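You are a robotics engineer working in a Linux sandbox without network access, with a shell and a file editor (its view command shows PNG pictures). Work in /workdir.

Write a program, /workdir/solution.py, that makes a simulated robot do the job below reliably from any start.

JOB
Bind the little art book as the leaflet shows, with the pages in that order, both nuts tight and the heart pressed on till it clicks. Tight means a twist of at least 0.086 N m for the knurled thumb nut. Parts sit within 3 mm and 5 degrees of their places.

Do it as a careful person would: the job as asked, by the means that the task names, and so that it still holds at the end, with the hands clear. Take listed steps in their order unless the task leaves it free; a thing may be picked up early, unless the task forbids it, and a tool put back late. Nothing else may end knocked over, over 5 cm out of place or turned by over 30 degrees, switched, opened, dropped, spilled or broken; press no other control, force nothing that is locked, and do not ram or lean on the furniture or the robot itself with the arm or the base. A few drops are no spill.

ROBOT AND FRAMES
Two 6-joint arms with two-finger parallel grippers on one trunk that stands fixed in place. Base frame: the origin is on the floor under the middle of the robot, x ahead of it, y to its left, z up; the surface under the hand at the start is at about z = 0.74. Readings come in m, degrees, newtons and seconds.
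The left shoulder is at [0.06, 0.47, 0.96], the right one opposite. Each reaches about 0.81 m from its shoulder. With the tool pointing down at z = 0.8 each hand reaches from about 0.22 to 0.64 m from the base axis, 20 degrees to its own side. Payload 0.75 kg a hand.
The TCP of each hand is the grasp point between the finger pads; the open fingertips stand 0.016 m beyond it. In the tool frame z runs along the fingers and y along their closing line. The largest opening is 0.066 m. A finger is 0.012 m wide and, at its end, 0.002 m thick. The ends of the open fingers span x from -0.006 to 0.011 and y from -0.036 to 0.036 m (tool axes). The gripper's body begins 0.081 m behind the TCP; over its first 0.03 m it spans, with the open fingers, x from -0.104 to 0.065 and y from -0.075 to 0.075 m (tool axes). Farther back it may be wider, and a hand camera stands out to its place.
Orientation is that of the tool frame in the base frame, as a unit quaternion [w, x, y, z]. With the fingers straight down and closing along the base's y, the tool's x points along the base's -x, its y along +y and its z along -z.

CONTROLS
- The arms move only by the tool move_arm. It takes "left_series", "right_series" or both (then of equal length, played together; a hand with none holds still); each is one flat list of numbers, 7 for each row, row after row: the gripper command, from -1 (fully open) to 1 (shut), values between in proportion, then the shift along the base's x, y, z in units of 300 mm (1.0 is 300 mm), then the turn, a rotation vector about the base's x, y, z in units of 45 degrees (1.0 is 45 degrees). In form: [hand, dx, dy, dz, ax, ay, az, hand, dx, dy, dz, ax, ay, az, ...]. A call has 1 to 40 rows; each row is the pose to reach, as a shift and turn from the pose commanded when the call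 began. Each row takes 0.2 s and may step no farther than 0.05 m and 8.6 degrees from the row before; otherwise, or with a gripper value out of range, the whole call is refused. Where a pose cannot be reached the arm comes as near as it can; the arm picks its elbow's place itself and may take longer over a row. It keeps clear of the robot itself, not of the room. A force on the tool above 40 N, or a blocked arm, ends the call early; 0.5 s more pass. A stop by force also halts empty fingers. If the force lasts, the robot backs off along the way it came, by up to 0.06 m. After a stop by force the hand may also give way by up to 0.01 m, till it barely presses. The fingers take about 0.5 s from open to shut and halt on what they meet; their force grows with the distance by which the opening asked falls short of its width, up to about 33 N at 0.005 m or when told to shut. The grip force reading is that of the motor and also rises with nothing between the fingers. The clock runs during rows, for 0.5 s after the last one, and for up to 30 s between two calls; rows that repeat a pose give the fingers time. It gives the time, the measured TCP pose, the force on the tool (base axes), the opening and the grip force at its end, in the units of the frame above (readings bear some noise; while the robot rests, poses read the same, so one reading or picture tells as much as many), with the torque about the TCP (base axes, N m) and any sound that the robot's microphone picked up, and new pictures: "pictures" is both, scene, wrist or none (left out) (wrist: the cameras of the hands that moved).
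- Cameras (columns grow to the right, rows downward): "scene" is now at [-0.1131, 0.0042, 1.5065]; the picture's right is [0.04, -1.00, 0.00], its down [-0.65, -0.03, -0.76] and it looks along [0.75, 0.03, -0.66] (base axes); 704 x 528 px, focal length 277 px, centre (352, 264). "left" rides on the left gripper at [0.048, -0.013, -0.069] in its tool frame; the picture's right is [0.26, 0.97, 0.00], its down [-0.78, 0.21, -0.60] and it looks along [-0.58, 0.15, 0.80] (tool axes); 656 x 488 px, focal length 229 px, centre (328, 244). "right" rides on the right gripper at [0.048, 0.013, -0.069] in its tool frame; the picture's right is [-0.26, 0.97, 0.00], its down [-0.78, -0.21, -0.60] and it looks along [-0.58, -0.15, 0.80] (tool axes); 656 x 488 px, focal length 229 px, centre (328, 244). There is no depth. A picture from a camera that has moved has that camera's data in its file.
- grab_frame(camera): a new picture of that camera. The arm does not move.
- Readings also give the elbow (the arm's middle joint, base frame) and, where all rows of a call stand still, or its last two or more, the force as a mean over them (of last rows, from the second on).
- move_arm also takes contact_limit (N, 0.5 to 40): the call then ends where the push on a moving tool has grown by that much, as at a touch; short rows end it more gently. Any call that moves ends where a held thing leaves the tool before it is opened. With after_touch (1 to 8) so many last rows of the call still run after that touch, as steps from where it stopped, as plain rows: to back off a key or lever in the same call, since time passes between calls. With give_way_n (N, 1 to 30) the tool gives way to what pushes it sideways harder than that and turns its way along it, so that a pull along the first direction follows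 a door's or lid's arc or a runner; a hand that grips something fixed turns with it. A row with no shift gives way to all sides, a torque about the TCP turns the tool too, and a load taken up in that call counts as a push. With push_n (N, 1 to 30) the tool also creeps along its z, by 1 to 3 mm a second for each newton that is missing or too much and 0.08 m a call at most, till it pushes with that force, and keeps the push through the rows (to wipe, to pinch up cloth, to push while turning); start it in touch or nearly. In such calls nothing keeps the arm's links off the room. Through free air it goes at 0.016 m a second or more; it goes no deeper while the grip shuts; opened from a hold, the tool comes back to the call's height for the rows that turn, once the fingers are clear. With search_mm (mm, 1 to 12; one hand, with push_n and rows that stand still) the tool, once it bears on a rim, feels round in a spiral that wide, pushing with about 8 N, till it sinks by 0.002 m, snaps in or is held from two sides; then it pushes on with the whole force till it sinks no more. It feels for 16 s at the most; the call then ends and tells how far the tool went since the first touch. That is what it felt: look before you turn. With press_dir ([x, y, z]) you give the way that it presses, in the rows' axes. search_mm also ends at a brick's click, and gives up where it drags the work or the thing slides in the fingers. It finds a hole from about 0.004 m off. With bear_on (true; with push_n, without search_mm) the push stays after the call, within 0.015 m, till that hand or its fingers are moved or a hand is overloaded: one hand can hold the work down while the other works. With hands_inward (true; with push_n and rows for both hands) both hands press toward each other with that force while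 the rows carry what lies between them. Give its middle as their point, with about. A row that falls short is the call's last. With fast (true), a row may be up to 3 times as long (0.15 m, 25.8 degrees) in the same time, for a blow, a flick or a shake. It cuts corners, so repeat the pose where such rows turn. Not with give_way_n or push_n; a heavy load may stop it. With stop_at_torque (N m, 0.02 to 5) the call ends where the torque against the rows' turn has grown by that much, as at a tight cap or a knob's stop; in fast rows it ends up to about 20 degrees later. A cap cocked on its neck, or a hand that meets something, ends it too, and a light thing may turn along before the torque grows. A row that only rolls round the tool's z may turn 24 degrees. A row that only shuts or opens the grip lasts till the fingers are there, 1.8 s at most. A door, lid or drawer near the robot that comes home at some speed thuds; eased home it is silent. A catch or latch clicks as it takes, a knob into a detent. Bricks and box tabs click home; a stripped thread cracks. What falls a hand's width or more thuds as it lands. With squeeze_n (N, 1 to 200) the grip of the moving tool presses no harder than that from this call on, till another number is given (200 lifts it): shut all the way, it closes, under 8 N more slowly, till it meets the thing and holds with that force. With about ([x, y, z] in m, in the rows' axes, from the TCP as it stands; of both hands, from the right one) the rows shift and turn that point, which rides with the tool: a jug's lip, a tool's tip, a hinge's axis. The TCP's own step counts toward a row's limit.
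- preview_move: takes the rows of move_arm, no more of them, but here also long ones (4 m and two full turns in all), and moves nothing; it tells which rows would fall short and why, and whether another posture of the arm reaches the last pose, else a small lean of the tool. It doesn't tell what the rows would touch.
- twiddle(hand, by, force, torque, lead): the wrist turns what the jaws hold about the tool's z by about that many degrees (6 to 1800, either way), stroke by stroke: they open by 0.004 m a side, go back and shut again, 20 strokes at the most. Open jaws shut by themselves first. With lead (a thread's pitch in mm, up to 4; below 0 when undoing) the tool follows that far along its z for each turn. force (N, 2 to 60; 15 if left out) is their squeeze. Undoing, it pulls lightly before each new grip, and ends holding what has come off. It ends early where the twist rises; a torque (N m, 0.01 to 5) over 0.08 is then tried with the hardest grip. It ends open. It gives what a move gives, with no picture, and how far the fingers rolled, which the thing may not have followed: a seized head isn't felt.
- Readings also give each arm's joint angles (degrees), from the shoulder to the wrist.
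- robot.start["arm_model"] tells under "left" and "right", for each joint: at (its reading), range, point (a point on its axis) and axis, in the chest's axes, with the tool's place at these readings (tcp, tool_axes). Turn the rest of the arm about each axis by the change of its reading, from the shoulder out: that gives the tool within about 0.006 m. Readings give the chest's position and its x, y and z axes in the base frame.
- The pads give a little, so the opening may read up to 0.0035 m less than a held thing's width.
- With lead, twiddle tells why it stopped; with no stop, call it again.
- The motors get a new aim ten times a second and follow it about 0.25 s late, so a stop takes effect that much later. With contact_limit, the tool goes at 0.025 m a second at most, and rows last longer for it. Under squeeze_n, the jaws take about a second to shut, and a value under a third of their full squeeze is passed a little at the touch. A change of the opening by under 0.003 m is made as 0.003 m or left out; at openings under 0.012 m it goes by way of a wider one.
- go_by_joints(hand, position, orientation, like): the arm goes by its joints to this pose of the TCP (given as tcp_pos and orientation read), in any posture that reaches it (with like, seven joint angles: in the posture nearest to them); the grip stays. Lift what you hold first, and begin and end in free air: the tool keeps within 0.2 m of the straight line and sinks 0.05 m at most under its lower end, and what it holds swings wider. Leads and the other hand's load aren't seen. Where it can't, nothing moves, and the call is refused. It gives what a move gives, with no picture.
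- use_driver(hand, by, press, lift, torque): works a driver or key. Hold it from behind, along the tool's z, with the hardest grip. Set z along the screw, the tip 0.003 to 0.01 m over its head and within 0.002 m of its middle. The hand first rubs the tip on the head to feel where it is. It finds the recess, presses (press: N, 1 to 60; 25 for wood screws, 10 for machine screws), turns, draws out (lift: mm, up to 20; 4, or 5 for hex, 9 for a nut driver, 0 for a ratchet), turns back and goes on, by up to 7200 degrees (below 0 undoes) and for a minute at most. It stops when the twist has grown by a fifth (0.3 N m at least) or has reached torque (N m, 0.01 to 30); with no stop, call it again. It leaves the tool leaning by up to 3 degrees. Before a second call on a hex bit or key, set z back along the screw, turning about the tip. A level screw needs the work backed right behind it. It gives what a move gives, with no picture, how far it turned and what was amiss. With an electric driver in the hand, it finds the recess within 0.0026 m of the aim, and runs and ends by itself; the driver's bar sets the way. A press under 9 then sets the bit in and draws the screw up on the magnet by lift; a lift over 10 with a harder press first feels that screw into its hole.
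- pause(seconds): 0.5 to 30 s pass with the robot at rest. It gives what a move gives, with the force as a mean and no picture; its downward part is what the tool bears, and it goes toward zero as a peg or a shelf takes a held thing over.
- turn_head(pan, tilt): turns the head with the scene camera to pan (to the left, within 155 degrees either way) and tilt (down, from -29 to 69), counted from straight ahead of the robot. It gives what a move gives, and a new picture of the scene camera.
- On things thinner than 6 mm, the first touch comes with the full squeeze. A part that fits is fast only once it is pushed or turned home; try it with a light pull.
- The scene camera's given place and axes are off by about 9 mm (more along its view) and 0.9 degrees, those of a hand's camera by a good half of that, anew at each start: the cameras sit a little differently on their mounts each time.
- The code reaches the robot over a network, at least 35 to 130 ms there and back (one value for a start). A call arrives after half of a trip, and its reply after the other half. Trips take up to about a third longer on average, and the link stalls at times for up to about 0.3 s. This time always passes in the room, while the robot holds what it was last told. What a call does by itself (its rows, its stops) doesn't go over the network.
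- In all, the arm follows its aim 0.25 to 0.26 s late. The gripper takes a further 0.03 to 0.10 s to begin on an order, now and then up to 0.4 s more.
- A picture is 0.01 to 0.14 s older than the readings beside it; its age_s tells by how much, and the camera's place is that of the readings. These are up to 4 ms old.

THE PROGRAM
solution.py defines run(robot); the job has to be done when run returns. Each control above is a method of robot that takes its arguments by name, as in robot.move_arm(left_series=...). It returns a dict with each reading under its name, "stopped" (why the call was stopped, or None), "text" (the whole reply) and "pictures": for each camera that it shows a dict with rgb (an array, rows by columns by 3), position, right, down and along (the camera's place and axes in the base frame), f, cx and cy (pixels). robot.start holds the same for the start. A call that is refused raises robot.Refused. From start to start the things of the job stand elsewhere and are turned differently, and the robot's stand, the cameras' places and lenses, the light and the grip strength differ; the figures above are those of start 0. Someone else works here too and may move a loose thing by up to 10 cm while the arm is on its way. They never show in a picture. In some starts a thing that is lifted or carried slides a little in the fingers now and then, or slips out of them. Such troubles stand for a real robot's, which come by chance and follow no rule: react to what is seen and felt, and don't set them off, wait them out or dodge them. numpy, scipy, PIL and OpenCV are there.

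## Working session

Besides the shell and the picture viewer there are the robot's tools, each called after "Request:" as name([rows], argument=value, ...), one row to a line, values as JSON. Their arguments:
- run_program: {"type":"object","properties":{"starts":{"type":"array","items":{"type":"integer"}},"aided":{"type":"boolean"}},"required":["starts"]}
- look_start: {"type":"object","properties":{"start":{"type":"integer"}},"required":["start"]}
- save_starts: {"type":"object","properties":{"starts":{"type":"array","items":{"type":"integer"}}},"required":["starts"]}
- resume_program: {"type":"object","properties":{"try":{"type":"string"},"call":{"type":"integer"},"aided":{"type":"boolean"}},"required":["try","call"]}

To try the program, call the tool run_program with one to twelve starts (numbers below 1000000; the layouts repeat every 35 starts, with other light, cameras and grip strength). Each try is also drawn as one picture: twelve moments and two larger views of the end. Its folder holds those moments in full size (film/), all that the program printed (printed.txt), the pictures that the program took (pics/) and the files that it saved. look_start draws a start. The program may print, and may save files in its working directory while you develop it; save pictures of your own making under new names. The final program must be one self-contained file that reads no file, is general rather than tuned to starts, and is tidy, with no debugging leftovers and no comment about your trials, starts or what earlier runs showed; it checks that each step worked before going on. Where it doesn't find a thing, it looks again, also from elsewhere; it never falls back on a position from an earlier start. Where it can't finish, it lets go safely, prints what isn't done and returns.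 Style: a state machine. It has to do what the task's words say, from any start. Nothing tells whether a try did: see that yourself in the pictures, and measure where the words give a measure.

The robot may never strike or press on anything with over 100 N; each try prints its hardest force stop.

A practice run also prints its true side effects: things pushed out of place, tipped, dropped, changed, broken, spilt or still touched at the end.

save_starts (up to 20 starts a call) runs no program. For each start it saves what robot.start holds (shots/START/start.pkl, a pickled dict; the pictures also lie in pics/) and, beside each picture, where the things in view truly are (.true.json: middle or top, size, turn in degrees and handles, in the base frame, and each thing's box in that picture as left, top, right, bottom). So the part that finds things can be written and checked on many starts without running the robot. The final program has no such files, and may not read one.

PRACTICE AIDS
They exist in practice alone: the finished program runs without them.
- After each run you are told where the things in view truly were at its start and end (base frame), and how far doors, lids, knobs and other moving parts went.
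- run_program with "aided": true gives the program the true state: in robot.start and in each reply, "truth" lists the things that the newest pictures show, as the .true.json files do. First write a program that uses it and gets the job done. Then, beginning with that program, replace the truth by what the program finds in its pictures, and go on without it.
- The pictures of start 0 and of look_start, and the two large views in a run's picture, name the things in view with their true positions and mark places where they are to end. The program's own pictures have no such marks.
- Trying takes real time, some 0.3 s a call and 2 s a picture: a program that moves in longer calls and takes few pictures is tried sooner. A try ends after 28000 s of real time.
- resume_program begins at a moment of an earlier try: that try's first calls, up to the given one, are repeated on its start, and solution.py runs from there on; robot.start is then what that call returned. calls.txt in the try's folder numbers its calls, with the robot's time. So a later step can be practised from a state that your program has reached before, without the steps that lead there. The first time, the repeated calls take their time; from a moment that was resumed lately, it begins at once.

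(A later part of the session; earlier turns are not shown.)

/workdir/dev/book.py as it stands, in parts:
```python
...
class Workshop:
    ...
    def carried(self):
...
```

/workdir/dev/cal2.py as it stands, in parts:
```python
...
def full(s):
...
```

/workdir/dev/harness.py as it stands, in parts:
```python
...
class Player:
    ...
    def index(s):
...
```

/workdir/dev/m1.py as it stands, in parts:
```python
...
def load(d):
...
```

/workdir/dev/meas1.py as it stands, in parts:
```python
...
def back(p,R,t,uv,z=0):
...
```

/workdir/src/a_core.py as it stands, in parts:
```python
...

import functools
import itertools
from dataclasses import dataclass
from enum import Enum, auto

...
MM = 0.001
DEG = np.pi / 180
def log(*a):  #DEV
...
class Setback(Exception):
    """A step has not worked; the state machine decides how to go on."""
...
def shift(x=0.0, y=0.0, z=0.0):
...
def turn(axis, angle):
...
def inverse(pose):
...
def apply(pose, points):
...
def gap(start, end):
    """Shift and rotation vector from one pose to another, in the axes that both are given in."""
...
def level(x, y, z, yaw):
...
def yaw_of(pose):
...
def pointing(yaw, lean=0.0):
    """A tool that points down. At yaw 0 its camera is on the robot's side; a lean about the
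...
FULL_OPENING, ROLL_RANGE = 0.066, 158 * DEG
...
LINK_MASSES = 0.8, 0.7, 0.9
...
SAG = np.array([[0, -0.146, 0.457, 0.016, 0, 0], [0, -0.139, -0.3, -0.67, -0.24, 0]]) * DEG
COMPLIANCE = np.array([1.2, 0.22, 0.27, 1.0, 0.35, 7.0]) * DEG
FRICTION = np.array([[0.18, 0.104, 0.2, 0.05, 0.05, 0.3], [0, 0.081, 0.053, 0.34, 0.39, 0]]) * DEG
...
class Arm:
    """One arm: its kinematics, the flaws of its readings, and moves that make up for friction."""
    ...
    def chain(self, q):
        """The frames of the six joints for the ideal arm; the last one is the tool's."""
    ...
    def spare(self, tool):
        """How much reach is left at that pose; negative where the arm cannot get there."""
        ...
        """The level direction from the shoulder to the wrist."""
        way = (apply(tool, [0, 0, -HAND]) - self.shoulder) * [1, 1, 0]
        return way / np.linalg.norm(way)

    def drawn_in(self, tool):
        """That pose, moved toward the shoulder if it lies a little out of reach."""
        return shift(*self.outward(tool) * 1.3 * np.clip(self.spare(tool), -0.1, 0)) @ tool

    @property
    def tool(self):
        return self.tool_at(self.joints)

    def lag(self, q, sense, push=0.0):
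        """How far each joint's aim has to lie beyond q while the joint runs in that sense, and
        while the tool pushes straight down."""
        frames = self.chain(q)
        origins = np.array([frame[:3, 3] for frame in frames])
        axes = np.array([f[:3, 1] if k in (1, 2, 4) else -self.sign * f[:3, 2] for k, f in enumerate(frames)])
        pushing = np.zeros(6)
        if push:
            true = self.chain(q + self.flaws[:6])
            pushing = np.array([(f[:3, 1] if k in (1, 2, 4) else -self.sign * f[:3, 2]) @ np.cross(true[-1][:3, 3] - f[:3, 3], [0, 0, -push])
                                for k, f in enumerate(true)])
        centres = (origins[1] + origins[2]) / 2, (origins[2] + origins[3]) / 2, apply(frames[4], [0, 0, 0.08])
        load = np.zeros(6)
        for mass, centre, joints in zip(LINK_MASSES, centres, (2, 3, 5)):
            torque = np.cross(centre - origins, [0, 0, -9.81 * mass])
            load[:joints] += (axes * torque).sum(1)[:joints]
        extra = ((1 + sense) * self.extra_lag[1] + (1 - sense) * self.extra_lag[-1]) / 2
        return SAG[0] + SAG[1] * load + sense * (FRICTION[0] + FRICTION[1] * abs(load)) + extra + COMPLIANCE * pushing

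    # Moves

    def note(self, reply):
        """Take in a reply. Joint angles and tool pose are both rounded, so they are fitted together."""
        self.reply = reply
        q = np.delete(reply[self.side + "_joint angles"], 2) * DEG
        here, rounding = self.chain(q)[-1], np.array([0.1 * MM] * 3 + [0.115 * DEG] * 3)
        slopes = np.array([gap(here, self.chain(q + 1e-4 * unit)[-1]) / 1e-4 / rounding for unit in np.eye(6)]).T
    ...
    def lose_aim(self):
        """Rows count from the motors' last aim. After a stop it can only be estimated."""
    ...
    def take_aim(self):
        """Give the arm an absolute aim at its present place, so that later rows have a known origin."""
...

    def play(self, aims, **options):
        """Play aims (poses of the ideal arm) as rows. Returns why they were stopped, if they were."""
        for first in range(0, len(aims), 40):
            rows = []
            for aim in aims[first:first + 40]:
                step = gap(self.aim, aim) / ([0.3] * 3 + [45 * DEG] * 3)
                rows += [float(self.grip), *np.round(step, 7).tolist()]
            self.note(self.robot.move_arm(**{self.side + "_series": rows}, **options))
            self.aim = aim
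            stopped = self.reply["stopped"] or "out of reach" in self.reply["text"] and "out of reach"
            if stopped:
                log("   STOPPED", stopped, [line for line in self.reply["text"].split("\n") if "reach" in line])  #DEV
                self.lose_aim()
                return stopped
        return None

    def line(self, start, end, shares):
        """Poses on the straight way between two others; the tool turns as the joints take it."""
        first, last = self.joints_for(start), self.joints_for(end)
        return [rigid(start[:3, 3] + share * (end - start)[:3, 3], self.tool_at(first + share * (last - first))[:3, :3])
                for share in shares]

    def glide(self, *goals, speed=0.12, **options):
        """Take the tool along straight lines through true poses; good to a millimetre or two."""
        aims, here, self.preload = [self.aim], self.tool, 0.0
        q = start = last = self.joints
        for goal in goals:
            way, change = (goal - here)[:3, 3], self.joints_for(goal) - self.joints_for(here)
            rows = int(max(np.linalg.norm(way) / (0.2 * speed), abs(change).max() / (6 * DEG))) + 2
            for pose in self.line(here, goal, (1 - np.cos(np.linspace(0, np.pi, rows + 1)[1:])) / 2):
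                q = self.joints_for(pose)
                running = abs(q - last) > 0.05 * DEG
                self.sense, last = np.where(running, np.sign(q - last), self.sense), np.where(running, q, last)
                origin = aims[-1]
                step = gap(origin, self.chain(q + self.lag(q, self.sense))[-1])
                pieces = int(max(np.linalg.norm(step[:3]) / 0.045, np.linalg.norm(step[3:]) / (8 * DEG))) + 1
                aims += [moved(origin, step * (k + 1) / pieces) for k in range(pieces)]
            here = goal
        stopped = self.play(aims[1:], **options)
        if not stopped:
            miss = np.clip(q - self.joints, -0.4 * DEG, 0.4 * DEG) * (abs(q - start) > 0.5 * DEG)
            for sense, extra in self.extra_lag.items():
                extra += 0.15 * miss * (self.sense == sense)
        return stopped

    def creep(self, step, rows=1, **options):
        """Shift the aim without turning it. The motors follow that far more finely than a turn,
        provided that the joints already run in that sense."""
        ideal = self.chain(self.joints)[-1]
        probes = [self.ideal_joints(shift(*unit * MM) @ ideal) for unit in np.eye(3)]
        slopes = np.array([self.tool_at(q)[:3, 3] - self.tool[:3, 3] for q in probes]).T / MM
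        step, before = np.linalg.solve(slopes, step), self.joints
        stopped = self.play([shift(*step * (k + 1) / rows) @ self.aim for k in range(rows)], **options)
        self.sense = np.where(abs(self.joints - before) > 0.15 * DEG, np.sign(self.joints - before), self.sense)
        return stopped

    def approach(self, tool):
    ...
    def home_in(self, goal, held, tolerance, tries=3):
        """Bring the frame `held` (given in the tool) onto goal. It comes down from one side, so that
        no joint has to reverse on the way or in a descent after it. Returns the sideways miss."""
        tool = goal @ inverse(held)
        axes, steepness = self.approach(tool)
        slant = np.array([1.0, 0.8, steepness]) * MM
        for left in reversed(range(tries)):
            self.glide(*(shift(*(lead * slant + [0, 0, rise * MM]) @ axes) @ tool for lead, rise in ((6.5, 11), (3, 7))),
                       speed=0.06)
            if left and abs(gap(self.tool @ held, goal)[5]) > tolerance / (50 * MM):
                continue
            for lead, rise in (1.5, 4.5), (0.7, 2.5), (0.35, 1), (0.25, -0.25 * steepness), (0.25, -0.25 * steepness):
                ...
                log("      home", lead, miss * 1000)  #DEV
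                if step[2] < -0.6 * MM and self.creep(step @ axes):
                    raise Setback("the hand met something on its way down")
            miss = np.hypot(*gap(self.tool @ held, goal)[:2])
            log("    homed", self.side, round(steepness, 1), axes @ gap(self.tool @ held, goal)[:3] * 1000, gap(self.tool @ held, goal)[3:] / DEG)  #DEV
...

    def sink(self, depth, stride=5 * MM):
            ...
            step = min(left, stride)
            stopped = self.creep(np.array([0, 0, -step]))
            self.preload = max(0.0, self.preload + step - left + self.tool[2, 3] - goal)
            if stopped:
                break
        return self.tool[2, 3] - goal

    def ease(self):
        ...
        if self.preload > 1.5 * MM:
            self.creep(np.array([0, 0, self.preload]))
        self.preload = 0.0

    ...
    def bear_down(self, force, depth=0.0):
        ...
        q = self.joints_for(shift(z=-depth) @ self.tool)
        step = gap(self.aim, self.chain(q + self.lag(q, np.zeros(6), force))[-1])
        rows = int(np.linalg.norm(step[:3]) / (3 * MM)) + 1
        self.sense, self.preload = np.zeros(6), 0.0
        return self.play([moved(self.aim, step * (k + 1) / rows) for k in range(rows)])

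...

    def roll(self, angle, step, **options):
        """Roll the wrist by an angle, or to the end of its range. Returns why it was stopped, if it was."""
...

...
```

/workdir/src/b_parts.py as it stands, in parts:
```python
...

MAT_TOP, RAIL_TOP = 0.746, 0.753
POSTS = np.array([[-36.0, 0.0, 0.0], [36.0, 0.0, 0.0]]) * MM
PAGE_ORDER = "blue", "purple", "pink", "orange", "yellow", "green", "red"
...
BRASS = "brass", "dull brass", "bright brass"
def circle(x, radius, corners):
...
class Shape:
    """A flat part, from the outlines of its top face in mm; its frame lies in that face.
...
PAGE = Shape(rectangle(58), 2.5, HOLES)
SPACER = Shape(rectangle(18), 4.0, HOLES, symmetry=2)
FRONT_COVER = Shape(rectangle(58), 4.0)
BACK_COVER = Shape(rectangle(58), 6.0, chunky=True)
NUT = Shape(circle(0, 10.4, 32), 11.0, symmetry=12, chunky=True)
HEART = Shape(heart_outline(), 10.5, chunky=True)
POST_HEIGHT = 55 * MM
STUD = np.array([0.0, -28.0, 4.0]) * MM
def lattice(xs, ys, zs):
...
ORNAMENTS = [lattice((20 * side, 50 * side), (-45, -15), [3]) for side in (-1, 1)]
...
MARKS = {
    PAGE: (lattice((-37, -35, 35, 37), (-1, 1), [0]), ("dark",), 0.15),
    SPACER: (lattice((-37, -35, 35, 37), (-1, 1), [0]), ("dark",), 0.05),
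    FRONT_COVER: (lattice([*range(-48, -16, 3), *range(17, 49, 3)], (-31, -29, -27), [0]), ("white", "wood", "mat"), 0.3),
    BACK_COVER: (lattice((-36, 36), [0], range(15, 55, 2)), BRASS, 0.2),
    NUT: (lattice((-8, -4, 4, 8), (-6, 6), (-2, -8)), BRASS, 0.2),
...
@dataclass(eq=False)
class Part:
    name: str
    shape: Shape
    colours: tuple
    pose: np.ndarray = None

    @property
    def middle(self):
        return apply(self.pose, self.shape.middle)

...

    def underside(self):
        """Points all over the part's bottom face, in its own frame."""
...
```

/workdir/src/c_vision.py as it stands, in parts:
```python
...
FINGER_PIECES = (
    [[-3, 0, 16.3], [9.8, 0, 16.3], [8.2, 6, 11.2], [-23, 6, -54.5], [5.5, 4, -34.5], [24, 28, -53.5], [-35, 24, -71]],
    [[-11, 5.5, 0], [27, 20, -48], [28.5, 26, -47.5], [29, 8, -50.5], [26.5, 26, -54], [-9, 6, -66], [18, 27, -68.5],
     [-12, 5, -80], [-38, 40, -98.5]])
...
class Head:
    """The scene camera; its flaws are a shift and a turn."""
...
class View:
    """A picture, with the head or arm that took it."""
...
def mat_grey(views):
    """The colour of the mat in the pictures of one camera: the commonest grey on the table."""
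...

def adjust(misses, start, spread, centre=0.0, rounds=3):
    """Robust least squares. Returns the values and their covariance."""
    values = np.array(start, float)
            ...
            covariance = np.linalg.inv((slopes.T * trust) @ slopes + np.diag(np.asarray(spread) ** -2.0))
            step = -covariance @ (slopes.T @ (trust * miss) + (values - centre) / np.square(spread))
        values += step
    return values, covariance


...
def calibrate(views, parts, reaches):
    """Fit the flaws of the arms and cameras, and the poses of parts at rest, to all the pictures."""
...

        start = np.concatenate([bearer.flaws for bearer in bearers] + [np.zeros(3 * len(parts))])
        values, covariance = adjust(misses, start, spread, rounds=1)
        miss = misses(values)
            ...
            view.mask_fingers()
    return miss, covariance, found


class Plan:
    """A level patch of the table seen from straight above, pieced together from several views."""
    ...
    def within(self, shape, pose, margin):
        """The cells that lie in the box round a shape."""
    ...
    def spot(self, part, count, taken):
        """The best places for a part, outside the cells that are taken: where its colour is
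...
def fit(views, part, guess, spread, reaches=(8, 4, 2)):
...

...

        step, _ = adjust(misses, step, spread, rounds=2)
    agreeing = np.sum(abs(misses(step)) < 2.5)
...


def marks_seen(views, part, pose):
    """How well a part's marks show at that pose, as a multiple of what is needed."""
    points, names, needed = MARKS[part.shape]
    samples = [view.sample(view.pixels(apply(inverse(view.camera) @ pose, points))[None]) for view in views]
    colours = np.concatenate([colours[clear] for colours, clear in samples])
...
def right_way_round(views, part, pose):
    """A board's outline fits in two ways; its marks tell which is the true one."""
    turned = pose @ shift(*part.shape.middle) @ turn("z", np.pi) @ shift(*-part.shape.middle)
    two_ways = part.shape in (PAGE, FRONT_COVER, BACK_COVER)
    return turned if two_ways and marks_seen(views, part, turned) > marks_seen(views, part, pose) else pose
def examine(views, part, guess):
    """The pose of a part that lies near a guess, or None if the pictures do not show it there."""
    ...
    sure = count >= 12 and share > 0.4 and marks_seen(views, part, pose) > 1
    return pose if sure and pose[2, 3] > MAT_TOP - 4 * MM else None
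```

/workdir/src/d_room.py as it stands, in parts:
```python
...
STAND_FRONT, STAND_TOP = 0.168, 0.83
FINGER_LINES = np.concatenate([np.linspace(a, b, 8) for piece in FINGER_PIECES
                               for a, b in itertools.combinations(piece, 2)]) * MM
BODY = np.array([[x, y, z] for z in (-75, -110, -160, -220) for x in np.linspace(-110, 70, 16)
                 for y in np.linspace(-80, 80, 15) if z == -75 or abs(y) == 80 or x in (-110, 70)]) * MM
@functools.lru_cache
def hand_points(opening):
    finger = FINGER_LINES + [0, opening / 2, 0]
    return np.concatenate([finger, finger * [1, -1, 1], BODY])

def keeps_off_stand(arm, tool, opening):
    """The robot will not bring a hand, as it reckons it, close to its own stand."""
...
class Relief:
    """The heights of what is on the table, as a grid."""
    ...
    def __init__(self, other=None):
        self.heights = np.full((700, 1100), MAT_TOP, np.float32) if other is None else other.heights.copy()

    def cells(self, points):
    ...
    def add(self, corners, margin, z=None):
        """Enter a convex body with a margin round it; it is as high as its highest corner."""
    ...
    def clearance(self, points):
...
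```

```bash
cd /workdir && python3 - <<'E'
import json,glob,collections
import numpy as np
Z=collections.defaultdict(list)
for f in sorted(glob.glob('shots/*/pics/*.true.json')):
    for t in json.load(open(f))['things']:
        Z[t['name']].append((round(t['centre'][2]*1000,1)))
for k,v in Z.items(): print(k,sorted(collections.Counter(v).items()))
import pickle
L=pickle.load(open('runs/032_start14/rec.pkl','rb'))
seen=set()
for n,kw,r in L:
    for t in r.get('truth',[]):
        if t['name'] not in seen: seen.add(t['name']); print(t)
print(L[-1][2].keys()); print(L[-2][2]['text'])
E
```

```text
back cover [(777.0, 60)]
painted page [(756.0, 420)]
spacer strip [(755.0, 420)]
front cover [(757.0, 60)]
{'name': 'back cover', 'centre': [0.333, 0.072, 0.777], 'size': [0.11, 0.058, 0.061], 'yaw': -93.0, 'tilt': 0, 'foot_top_z': [0.746, 0.808]}
{'name': 'painted page', 'centre': [0.333, 0.072, 0.755], 'size': [0.11, 0.058, 0.006], 'yaw': -93.0, 'tilt': 0, 'foot_top_z': [0.752, 0.759]}
{'name': 'spacer strip', 'centre': [0.353, 0.071, 0.788], 'size': [0.11, 0.018, 0.004], 'yaw': -93.0, 'tilt': 2, 'foot_top_z': [0.785, 0.791]}
{'name': 'front cover', 'centre': [0.333, 0.072, 0.801], 'size': [0.11, 0.058, 0.008], 'yaw': -93.0, 'tilt': 2, 'foot_top_z': [0.795, 0.807]}
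{'name': 'knurled thumb nut', 'centre': [0.355, 0.107, 0.806], 'size': [0.021, 0.021, 0.012], 'yaw': -86.0, 'tilt': 0, 'foot_top_z': [0.8, 0.812]}
{'name': 'binding board', 'centre': [0.447, 0.088, 0.746], 'size': [0.8, 0.33, 0.013], 'yaw': -90.0, 'tilt': 0, 'foot_top_z': [0.74, 0.753]}
{'name': 'art book leaflet', 'centre': [0.797, 0.133, 0.873], 'size': [0.42, 0.193, 0.265], 'yaw': -99.0, 'tilt': 0, 'foot_top_z': [0.74, 1.005]}
dict_keys(['stopped', 'text', 'taken', 'truth', 'pictures'])
t: 1437.8
left_tcp_pos: [0.3612, 0.1074, 0.849]
left_orientation: [-0.006, 0.959, 0.283, 0.013]
left_force: [1.3, -0.5, -1.4]
left_mean force: [0.31, -0.26, -1.44]
left_ft_torque: [-0.01, -0.01, -0.02]
left_grip_width: 0.0338
left_gripper_force: 0.1
left_joint angles: [51.0, 30.9, 0.0, 86.5, -1.8, 62.6, -95.4]
left_elbow: [0.1889, 0.3113, 1.1871]
right_tcp_pos: [0.3015, -0.5091, 1.0334]
right_orientation: [0.001, -0.03, 0.998, -0.046]
right_force: [0.2, 0.3, -0.7]
right_mean force: [0.05, 0.0, 0.0]
right_ft_torque: [0.05, 0.0, 0.01]
right_grip_width: 0.0659
right_gripper_force: 0.1
right_joint angles: [-4.9, -22.0, 0.0, 117.5, -5.3, 83.9, -7.9]
right_elbow: [0.003, -0.4652, 1.2598]
chest position: [0.0002, -0.0001, 0.9599]
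chest axes: [[1.0, 0.0, 0.0], [0.0, 1.0, 0.0], [0.0, 0.0, 1.0]]
head pan, tilt: [7.9, 50.1]
```

View /workdir/runs/032_start14/film.png

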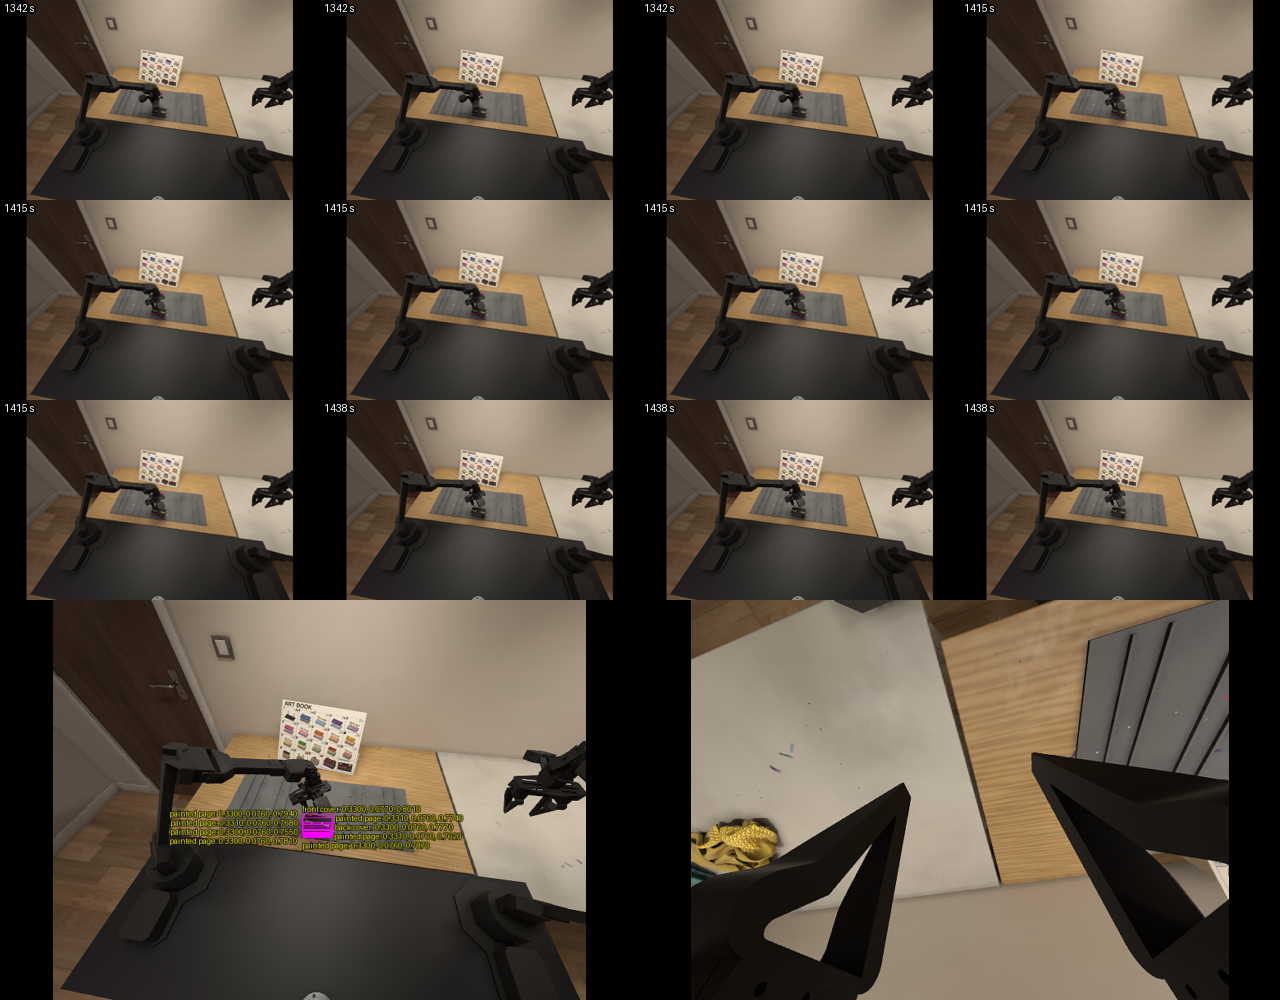

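```bash
cd /workdir && mkdir -p old && cp -r src old/src_$(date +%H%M) && python3 - <<'E'
import re
def sub(f,a,b,n=1):
    s=open(f).read(); assert s.count(a)>=1,(f,a); open(f,'w').write(s.replace(a,b) if n==0 else s.replace(a,b,n))
f='src/a_core.py'
sub(f,'import functools\nimport itertools\nfrom dataclasses import dataclass\n','import contextlib\nimport functools\nimport itertools\nfrom dataclasses import dataclass, replace\n')
s=open(f).read()
a=s.index('    def lag(self'); b=s.index('    # Moves')
s=s[:a]+'''    def torques(self, q, point, weight):
        """What a weight at a point does about each joint's axis."""
        axes = [frame[:3, 1] if k in (1, 2, 4) else -self.sign * frame[:3, 2] for k, frame in enumerate(q)]
        return (axes * np.cross(point - np.array(q)[:, :3, 3], [0, 0, -weight])).sum(1)

    def lag(self, q, sense):
        """How far each joint's aim has to lie beyond q while the joint runs in that sense."""
        frames = self.chain(q)
        _, shoulder, elbow, wrist, *_ = (frame[:3, 3] for frame in frames)
        centres = (shoulder + elbow) / 2, (elbow + wrist) / 2, apply(frames[4], [0, 0, 0.08])
        load = sum(self.torques(frames, centre, 9.81 * mass) * (np.arange(6) < joints)
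                   for mass, centre, joints in zip(LINK_MASSES, centres, (2, 3, 5)))
        extra = ((1 + sense) * self.extra_lag[1] + (1 - sense) * self.extra_lag[-1]) / 2
        return SAG[0] + SAG[1] * load + sense * (FRICTION[0] + FRICTION[1] * abs(load)) + extra

'''.replace('def torques(self, q,','def torques(self, frames,').replace('enumerate(q)','enumerate(frames)').replace('np.array(q)[:, :3, 3]','np.array(frames)[:, :3, 3]')+s[b:]
a=s.index('    def play(self'); b=s.index('    def line(self')
s=s[:a]+'''    def play(self, aims, **options):
        """Play aims (poses of the ideal arm) as rows. Returns whether they ran without a stop on torque."""
        for first in range(0, len(aims), 40):
            rows = []
            for aim in aims[first:first + 40]:
                step = gap(self.aim, aim) / ([0.3] * 3 + [45 * DEG] * 3)
                rows += [float(self.grip), *np.round(step, 7).tolist()]
            self.note(self.robot.move_arm(**{self.side + "_series": rows}, **options))
            self.aim = aim
            stopped = self.reply["stopped"] or "out of reach" in self.reply["text"] and "out of reach"
            if stopped:
                log("   STOPPED", stopped, [line for line in self.reply["text"].split("\\n") if "reach" in line])  #DEV
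                self.lose_aim()
                if "torque grew" in stopped:
                    return False
                raise Setback("a move was cut short: " + stopped)
        return True

'''+s[b:]
open(f,'w').write(s)
sub(f,'def glide(self, *goals, speed=0.12, **options):','def glide(self, *goals, speed=0.12):')
sub(f,'''        stopped = self.play(aims[1:], **options)
        if not stopped:
            miss = np.clip(q - self.joints, -0.4 * DEG, 0.4 * DEG) * (abs(q - start) > 0.5 * DEG)
            for sense, extra in self.extra_lag.items():
                extra += 0.15 * miss * (self.sense == sense)
        return stopped

    def creep(self, step, rows=1, **options):''','''        self.play(aims[1:])
        miss = np.clip(q - self.joints, -0.4 * DEG, 0.4 * DEG) * (abs(q - start) > 0.5 * DEG)
        for sense, extra in self.extra_lag.items():
            extra += 0.15 * miss * (self.sense == sense)

    def rise(self, height):
        self.glide(self.drawn_in(shift(z=height) @ self.tool), speed=0.07)

    def creep(self, step):''')
sub(f,'''        step, before = np.linalg.solve(slopes, step), self.joints
        stopped = self.play([shift(*step * (k + 1) / rows) @ self.aim for k in range(rows)], **options)
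''','''        before = self.joints
        self.play([shift(*np.linalg.solve(slopes, step)) @ self.aim])
''')
sub(f,'''np.sign(self.joints - before), self.sense)
        return stopped
''','''np.sign(self.joints - before), self.sense)
''')
sub(f,'''                if step[2] < -0.6 * MM and self.creep(step @ axes):
                    raise Setback("the hand met something on its way down")
''','''                if step[2] < -0.6 * MM:
                    self.creep(step @ axes)
''')
sub(f,'''            stopped = self.creep(np.array([0, 0, -step]))
            self.preload = max(0.0, self.preload + step - left + self.tool[2, 3] - goal)
            if stopped:
                break
''','''            self.creep([0, 0, -step])
            self.preload = max(0.0, self.preload + step - left + self.tool[2, 3] - goal)
''')
sub(f,'self.creep(np.array([0, 0, self.preload]))','self.creep([0, 0, self.preload])')
sub(f,'''        step = gap(self.aim, self.chain(q + self.lag(q, np.zeros(6), force))[-1])
        rows = int(np.linalg.norm(step[:3]) / (3 * MM)) + 1
        self.sense, self.preload = np.zeros(6), 0.0
        return self.play(''','''        frames = self.chain(q + self.flaws[:6])
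        self.sense, self.preload = np.zeros(6), 0.0
        q += self.lag(q, self.sense) + COMPLIANCE * self.torques(frames, frames[-1][:3, 3], force)
        step = gap(self.aim, self.chain(q)[-1])
        rows = int(np.linalg.norm(step[:3]) / (3 * MM)) + 1
        self.play(''')
s=open(f).read()
a=s.index('    def roll(self')
s=s[:a]+'''    @property
    def roll_left(self):
        return ROLL_RANGE + self.sign * self.joints[5]

    def roll(self, angle, step, **options):
        """Roll the wrist as for screwing in. Returns whether it ran without a stop on torque."""
        rolls = np.linspace(0, angle, int(angle / step) + 2)[1:]
        return self.play([self.aim @ turn("z", roll) for roll in rolls], **options)

    def set_opening(self, opening):
        self.grip = float(np.clip(1 - 2 * opening / FULL_OPENING, -1, 1))
        self.play([self.aim] * 2)

    def squeeze(self, force):
        self.grip = 1.0
        self.play([self.aim] * 2, squeeze_n=force)

    def grips(self, width):
        return self.grip == 1 and -4 * MM < self.opening - width < 2.5 * MM

    def release(self):
        self.set_opening(self.opening + 14 * MM)
'''
open(f,'w').write(s)

f='src/b_parts.py'
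sub(f,'MAT_TOP, RAIL_TOP = 0.746, 0.753','TABLE_TOP, MAT_TOP, RAIL_TOP = 0.74, 0.746, 0.753')
sub(f,'NUT = Shape(circle(0, 10.4, 32), 11.0','NUT = Shape(circle(0, 10.4, 32), 11.5')
sub(f,'POST_HEIGHT = 55 * MM','BOARDS = PAGE, SPACER, FRONT_COVER\nPOST_HEIGHT = 55 * MM')
sub(f,'''class Part:
    name: str
    shape: Shape
    colours: tuple
    pose: np.ndarray = None
''','''class Part:
    """A part and where it was last seen; it is lost while that is in doubt."""
    name: str
    shape: Shape
    colours: tuple
    pose: np.ndarray = None
    lost: bool = True
    on_posts: bool = False
''')
f='src/c_vision.py'
sub(f,'''    points, names, needed = MARKS[part.shape]
''','''    if part.on_posts and part.shape in (PAGE, SPACER):
        return 1.5 + np.cos(yaw_of(pose) - yaw_of(part.pose))  # The posts fill its holes.
    points, names, needed = MARKS[part.shape]
''')
sub(f,'two_ways = part.shape in (PAGE, FRONT_COVER, BACK_COVER)','two_ways = part.shape in (PAGE, FRONT_COVER, BACK_COVER) or part.on_posts')
sub(f,'return pose if sure and pose[2, 3] > MAT_TOP - 4 * MM else None','return pose if sure and pose[2, 3] > TABLE_TOP else None')
f='src/d_room.py'
sub(f,'''FINGER_LINES = np.concatenate([np.linspace(a, b, 8) for piece in FINGER_PIECES
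                               for a, b in itertools.combinations(piece, 2)]) * MM
''','')
sub(f,'''def hand_points(opening):
    finger = FINGER_LINES + [0, opening / 2, 0]
''','''def hand_points(opening, fineness=8):
    lines = [np.linspace(a, b, fineness) for piece in FINGER_PIECES for a, b in itertools.combinations(piece, 2)]
    finger = np.concatenate(lines) * MM + [0, opening / 2, 0]
''')
sub(f,'np.full((700, 1100), MAT_TOP, np.float32)','np.full((700, 1100), TABLE_TOP, np.float32)')
E
cat > src/e_work.py <<'E'
# ---------------------------------------------------------------------------------------------
# The table, and getting about there
# ---------------------------------------------------------------------------------------------

# Hand poses for the first pictures: yaw, lean and the camera's height over the table.
SURVEY_LOOKS = ((90, -25, 0.15), (60, -10, 0.2), (0, -15, 0.16), (-50, 15, 0.2), (-90, 20, 0.17), (0, 15, 0.19),
                (100, 0, 0.17))


class Workshop:
    """What the robot knows of the table, and how it moves and looks about there."""

    def __init__(self, robot):
        self.robot, self.head = robot, Head()
        self.arms = [Arm(robot, side) for side in ("left", "right")]
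        self.pages = [Part(colour + " page", PAGE, (colour,)) for colour in PAGE_ORDER]
        self.spacers = [Part("spacer", SPACER, ("white",)) for _ in self.pages]
        self.front = Part("front cover", FRONT_COVER, ("dark",))
        self.back = Part("back cover", BACK_COVER, ("dark",))
        self.nuts = [Part("nut", NUT, (*BRASS, "dark brass", "yellow", "white")) for _ in POSTS]
        self.heart = Part("heart", HEART, ("crimson", "maroon", "pink"))
        self.parts = [*self.pages, *self.spacers, self.back, self.front, *self.nuts, self.heart]
        self.seats = {self.back: np.eye(4)}
        self.arm = self.carried = self.held = self.site = None
        self.furniture = Relief()
        self.furniture.add([[0, -1, 0], [STAND_FRONT, -1, 0], [STAND_FRONT, 1, 0], [0, 1, 0]], 0, STAND_TOP)

    # The book: its parts have their seats in the back cover's frame

    @property
    def loose(self):
        return [part for part in self.parts if part not in self.seats]

    @property
    def top(self):
        """The uppermost board of the book."""
        return [part for part in self.seats if part.shape not in (NUT, HEART)][-1]

    @property
    def stack_top(self):
        """The frame between the posts on top of the boards that are bound so far."""
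        return self.back.pose @ shift(z=self.seats[self.top][2, 3])

    @property
    def tips(self):
        """The frame between the tips of the posts."""
        return self.back.pose @ shift(z=POST_HEIGHT)

    def place_book(self, pose):
        """Note that the book stands under that frame between its posts."""
        self.site = level(*pose[:2, 3], MAT_TOP + BACK_COVER.thickness, yaw_of(pose))
        for part, seat in self.seats.items():
            part.pose = self.site @ seat

    def bind(self, part, seat):
        """Note that a part has become one with the book; seat is its pose on top of the stack."""
        self.seats[part] = shift(z=self.seats[self.top][2, 3]) @ seat
        part.pose, part.lost, part.on_posts = self.back.pose @ self.seats[part], False, part.shape in BOARDS

    def settle(self, part, pose):
        """Note where a part has been seen."""
        part.pose, part.lost = pose, False
        if part in self.seats and part is not self.back:
            self.place_book(pose @ inverse(self.seats[part]))

    # Room

    def relief(self, without=()):
        relief = Relief(self.furniture)
        for part in self.parts:
            if part.pose is not None and part is not self.carried and part not in without:
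                for corners in part.corners(), *(ORNAMENTS if part.shape is PAGE else ()):
                    relief.add(apply(part.pose, corners), 1.5 * MM)
                for tip in apply(self.tips, POSTS) if part is self.back else ():
                    relief.add([tip], 7 * MM)
        return relief

    def in_the_way(self, part, pose, site):
        """Whether a part at that pose would be under the book or too near it for the fingers."""
        local = apply(inverse(site) @ pose, part.underside()) - BACK_COVER.middle
        return part is not self.back and bool((abs(local[:, :2]) < BACK_COVER.size / 2 + 16 * MM).all(1).any())

    def room(self, arm, tool, relief):
        """The gap under the hand and its load at a pose; negative also where the arm cannot go."""
        opening = max(arm.opening, FULL_OPENING * (1 - arm.grip) / 2)
        if arm.spare(tool) < -4 * MM or not keeps_off_stand(arm, tool, opening):
            return -1.0
        points = hand_points(opening)
        if self.carried:
            points = np.concatenate([points, apply(self.held, self.carried.underside())])
        return relief.clearance(apply(tool, points))

    def take(self, arm):
        """Make an arm the working one; the other gets out of its way."""
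        if self.arm not in (None, arm):
            self.park()
        self.arm = arm
        if not arm.aim_known:
            arm.take_aim()
        return arm

    def travel(self, goal, margin=18 * MM):
        """Go up, across and down to a pose, no higher than the way needs."""
        arm, relief, here = self.arm, self.relief(), self.arm.tool
        first, last = (min(margin, self.room(arm, pose, relief) - 3 * MM) for pose in (here, goal))
        if last < -10 * MM:
            raise Setback("there is no room for the hand")
        for rise, inward in sorted(itertools.product(np.arange(0, 0.3, 0.01), (0, 0.05, 0.1)), key=sum):
            height = min(here[2, 3], goal[2, 3]) + rise
            up, over = (arm.drawn_in(shift(-inward, 0, max(0, height - pose[2, 3])) @ pose) for pose in (here, goal))
            legs = (up, over, margin, 30), (here, up, first, 8), (over, goal, last, 8)
            if all(self.room(arm, pose, relief) > least
                   for start, end, least, count in legs for pose in arm.line(start, end, np.linspace(0, 1, count))):
                break
        else:
            raise Setback("there is no free way for the hand")
        route = [end for start, end in ((here, up), (up, over), (over, goal)) if abs(gap(start, end)).max() > 1e-4]
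        arm.glide(*route, speed=0.15 if self.carried else 0.22)

    def park(self):
        self.travel(shift(0.3, 0.5 * self.arm.sign, 1.03) @ pointing(0))
        self.arm = None

    def best_arm(self, point):
        """The arm that stands upright over a point with most reach to spare."""
        return max(self.arms, key=lambda arm: arm.spare(shift(*point) @ pointing(0)) + 0.03 * (arm is self.arm))

    # Pictures

    def snap(self):
        return View(self.robot.grab_frame(camera=self.arm.side)["pictures"][self.arm.side], self.arm)

    def look_at(self, target, yaw, lean, height):
        """A list with one picture of the target, from a pose that is drawn in till it is free and
        in reach; an empty one if there is no such pose."""
        arm, relief, tool = self.arm, self.relief(), pointing(yaw, lean)
        sight = tool[:3, :3] @ [-0.25, 0, 1]
        tool[:3, 3] = target + sight / sight[2] * height - tool[:3, :3] @ arm.mount[:3, 3]
        tool[0, 3] = max(tool[0, 3], 0.27)
        home = np.array([0.32, 0.3 * arm.sign, tool[2, 3] + 0.08])
        for share in np.linspace(0, 1, 30):
            pose = shift(*share * (home - tool[:3, 3])) @ tool
            if arm.spare(pose) > 3 * MM and self.room(arm, pose, relief) > 20 * MM:
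                self.travel(pose)
                return [self.snap()]
        return []

    def close_views(self, target, tool):
        """Two pictures of a point, taken with the open hand turned about as in that pose."""
        yaw, lean = np.arctan2(-tool[0, 1], tool[1, 1]), np.clip(-np.arcsin(tool[2, 0]), -45 * DEG, 10 * DEG)
        self.arm.set_opening(FULL_OPENING)
        return [view for side, height in ((1, 0.15), (-1, 0.135))
                for view in self.look_at(target + side * 25 * MM * tool[:3, 1], yaw, lean, height)]

    def look_round(self, centre, inner, outer):
        """Pictures of that part of the table that lies between two distances from a point."""
        offsets = [offset for offset in lattice(range(-490, 500, 140), range(-770, 780, 140), [0])
                   if inner <= np.linalg.norm(offset) < outer]
        targets = [np.r_[(centre + offset)[:2], MAT_TOP] for offset in offsets]
        targets = [target for target in targets if (abs(apply(inverse(self.mat), target)[:2]) < self.mat_size / 2 + 0.1).all()]
        views = []
        for arm in sorted(self.arms, key=lambda arm: arm is not self.arm):
            own = [target for target in targets if (target[1] > 0) == (arm.sign > 0)]
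            for target, yaw in zip(own, itertools.cycle((70, 0, 35))):
                self.take(arm).set_opening(FULL_OPENING)
                views += self.look_at(target, arm.sign * yaw * DEG, -10 * DEG, 0.19)
        return views

    # Finding things

    def known(self, part):
        """The other parts whose places are known and do not depend on this one's."""
        return [other for other in self.parts if not (other is part or other.lost or other is self.carried)
                and not (part in self.seats and other in self.seats)]

    def occupied(self, part, pose):
        """Whether at that pose the part would run through, or lie under, another one."""
        points = apply(pose, part.underside() * [1, 1, 0.3])
        for other in self.known(part):
            local = apply(inverse(other.pose), points) - other.shape.middle
            if np.mean((abs(local[:, :2]) < other.shape.size / 2).all(1) & (local[:, 2] < 1 * MM)) > 0.15:
                return True
        return False

    def search(self, parts, views, low, high, z=MAT_TOP + 10 * MM, piled=False):
        """Look for lost parts with their tops at about a height, in pictures of a patch of the table:
        on its free parts, or also piled on things of another colour."""
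        plan = Plan(views, low, high, z, 2 * MM)
        rows, columns = np.moveaxis(self.furniture.cells(plan.grid), -1, 0)
        for colours in dict.fromkeys(part.colours for part in parts):
            for shape in dict.fromkeys(part.shape for part in parts if part.colours == colours):
                wanted = [part for part in parts if (part.shape, part.colours) == (shape, colours)]
                taken = self.furniture.heights[rows, columns] > 0.77
                for other in self.known(wanted[0]):
                    if not piled or other.colours == colours:
                        taken |= plan.within(other.shape, other.pose, 1 * MM)
                for score, guess in plan.spot(wanted[0], len(wanted) + 8, taken | (plan.grid[..., 0] < 0.19)):
                    pose = examine(views, wanted[0], guess) if score > 0.2 else None
                    if pose is not None and not self.occupied(wanted[0], pose):
                        self.settle(wanted.pop(0), pose)
                        if not wanted:
                            break

    def review(self, first, views, centre, radius):
        """Check all that should lie near a point, and search there for what is lost; one part goes first."""
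        parts = sorted([self.top, *self.loose], key=lambda part: part is not first)
        for part in parts:
            if not part.lost and np.linalg.norm((part.middle - centre)[:2]) < radius:
                pose = examine(views, part, part.pose)
                part.lost = pose is None
                if pose is not None:
                    self.settle(part, pose)
        patch = np.maximum(centre[:2] - radius - 0.08, (0.15, -0.6)), np.minimum(centre[:2] + radius + 0.08, (0.9, 0.8))
        stack = 0.0 if self.back.pose is None else self.seats[self.top][2, 3]
        for rise, piled in (0, False), (0, True), (stack, True), (stack + 10 * MM, True):
            lost = [part for part in parts if part.lost]
            if lost:
                self.search(lost, views, *patch, MAT_TOP + 8 * MM + rise, piled)

    def survey(self):
        """Find the pages, calibrate both arms on them, and find everything else."""
        for arm in self.arms:
            self.take(arm)
        self.park()
        scene = View(self.robot.turn_head(pan=8, tilt=50)["pictures"]["scene"], self.head)
        self.head.grey = mat_grey([scene])
        plan = Plan([scene], (0.2, -0.45), (0.8, 0.75), RAIL_TOP + PAGE.thickness, 3 * MM)
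        for page in self.pages:
            self.settle(page, plan.spot(page, 1, ~plan.known)[0][1])
        low, high = np.min([page.middle for page in self.pages], 0), np.max([page.middle for page in self.pages], 0)
        views = self.first_pictures(low, high)
        calibrate([scene] + views, self.pages, (60, 60, 40, 30, 20, 12, 6))
        for page in self.pages:
            page.pose = right_way_round(views, page, page.pose)
        self.enter_leaflet(scene)
        patch = low[:2] - (0.12, 0.3), high[:2] + (0.17, 0.15)
        self.search(self.spacers, views, *patch)
        boards = [part for part in self.pages + self.spacers if not part.lost]
        for part in boards:
            part.pose = level(*part.pose[:2, 3], RAIL_TOP + part.shape.thickness, yaw_of(part.pose))
        miss = calibrate([scene] + views, boards, (4, 3, 2, 2))
        log("calibrated", len(views), len(miss), np.median(abs(miss)))  #DEV
        self.search([self.back], views + [scene], *patch, MAT_TOP + BACK_COVER.thickness)
        self.search([self.front, *self.nuts, self.heart], views + [scene], *patch)
        self.enter_mat(boards)

    def first_pictures(self, low, high):
        """Pictures of the pages and their surroundings from many sides, taken from a safe height."""
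        bare, self.furniture = self.furniture, Relief(self.furniture)
        for x, z in (0, 0.81), (high[0] + 0.07, 1.05):
            self.furniture.add([[x, -1, 0], [1, -1, 0], [1, 1, 0], [x, 1, 0]], 0, z)
        views = []
        try:
            for arm in self.arms:
                nearest = sorted(self.pages, key=lambda page: np.linalg.norm(page.middle - arm.shoulder))
                targets = [page.middle for page in nearest[:4 if arm.sign > 0 else 3]]
                looks = list(zip(SURVEY_LOOKS + SURVEY_LOOKS[::-1], itertools.cycle(targets)))
                y = low[1] + (0.175 if arm.sign > 0 else -0.1)
                looks += [((yaw, -15, 0.17), np.array([x, y, low[2]]))
                          for yaw, x in ((90, low[0]), (30, low[0] + 0.05), (90, high[0] - 0.03), (20, high[0] - 0.03))]
                self.take(arm)
                own = [view for (yaw, lean, height), target in looks
                       for view in self.look_at(target, arm.sign * yaw * DEG, lean * DEG, height)]
                arm.grey = mat_grey(own)
                views += own
        finally:
            self.furniture = bare
        return views

    def enter_leaflet(self, scene):
        """The leaflet is the white thing that leans back behind the mat."""
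        far, middle = max(page.middle[0] for page in self.pages), np.mean([page.middle[1] for page in self.pages])
        plan = Plan([scene], (far + 0.06, middle - 0.6), (far + 0.4, middle + 0.4), TABLE_TOP + 2 * MM, 3 * MM)
        darkest, brightest = plan.colours.min(-1), plan.colours.max(-1)
        white = cv2.morphologyEx(((darkest > 1.35) & (brightest < 1.3 * darkest)).astype(np.uint8),
                                 cv2.MORPH_CLOSE, np.ones((5, 5)))
        count, labels, stats, _ = cv2.connectedComponentsWithStats(white)
        for label in range(1, count):
            if stats[label, cv2.CC_STAT_AREA] > 1000:
                for step in range(8):
                    self.furniture.add(plan.grid[labels == label] + [0.02 * step, 0, 0], 6 * MM, 0.78 + 0.036 * step)

    def enter_mat(self, boards):
        """The mat reaches a little farther than the boards on it, and these lie across pairs of rails."""
        yaw = np.angle(np.mean([np.exp(2j * (yaw_of(part.pose) + np.pi / 2)) for part in boards])) / 2 - np.pi / 2
        corners = apply(turn("z", -yaw), np.concatenate([apply(part.pose, part.corners()) for part in boards]))
        low, high = corners.min(0), corners.max(0)
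        self.mat = turn("z", yaw) @ shift(*(low + high)[:2] / 2, MAT_TOP)
        self.mat_size = (high - low)[:2] + 10 * MM
        self.furniture.add(apply(self.mat, lattice((-1, 1), (-1, 1), [0]) * np.r_[self.mat_size, 0] / 2 / MM), 18 * MM)
        xs = np.sort(apply(inverse(self.mat), [part.middle for part in boards])[:, 0])
        self.tracks = [group.mean() for group in np.split(xs, np.flatnonzero(np.diff(xs) > 50 * MM) + 1)]
        for x, side in itertools.product(self.tracks, (-1, 1)):
            ends = [[x + side * 24 * MM, end * self.mat_size[1] / 2, RAIL_TOP - MAT_TOP] for end in (-1, 1)]
            self.furniture.add(apply(self.mat, ends), 4.5 * MM)
E
sed -i 's/    return miss, covariance, found/    return miss/; s/values, covariance = adjust(misses, start, spread, rounds=1)/values = adjust(misses, start, spread, rounds=1)/; s/step, _ = adjust(misses, step, spread, rounds=2)/step = adjust(misses, step, spread, rounds=2)/; s/    return values, covariance/    return values/; s/"""Robust least squares. Returns the values and their covariance."""/"""Robust least squares; spread tells how far the values may be from zero."""/; s/def adjust(misses, start, spread, centre=0.0, rounds=3)/def adjust(misses, start, spread, rounds)/; s/(values - centre) \/ np.square/values \/ np.square/' src/c_vision.py; sed -i '/^from scipy.optimize import least_squares/d' src/a_core.py; grep -n least_squares src/*.py
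```

```text
(no output)
```

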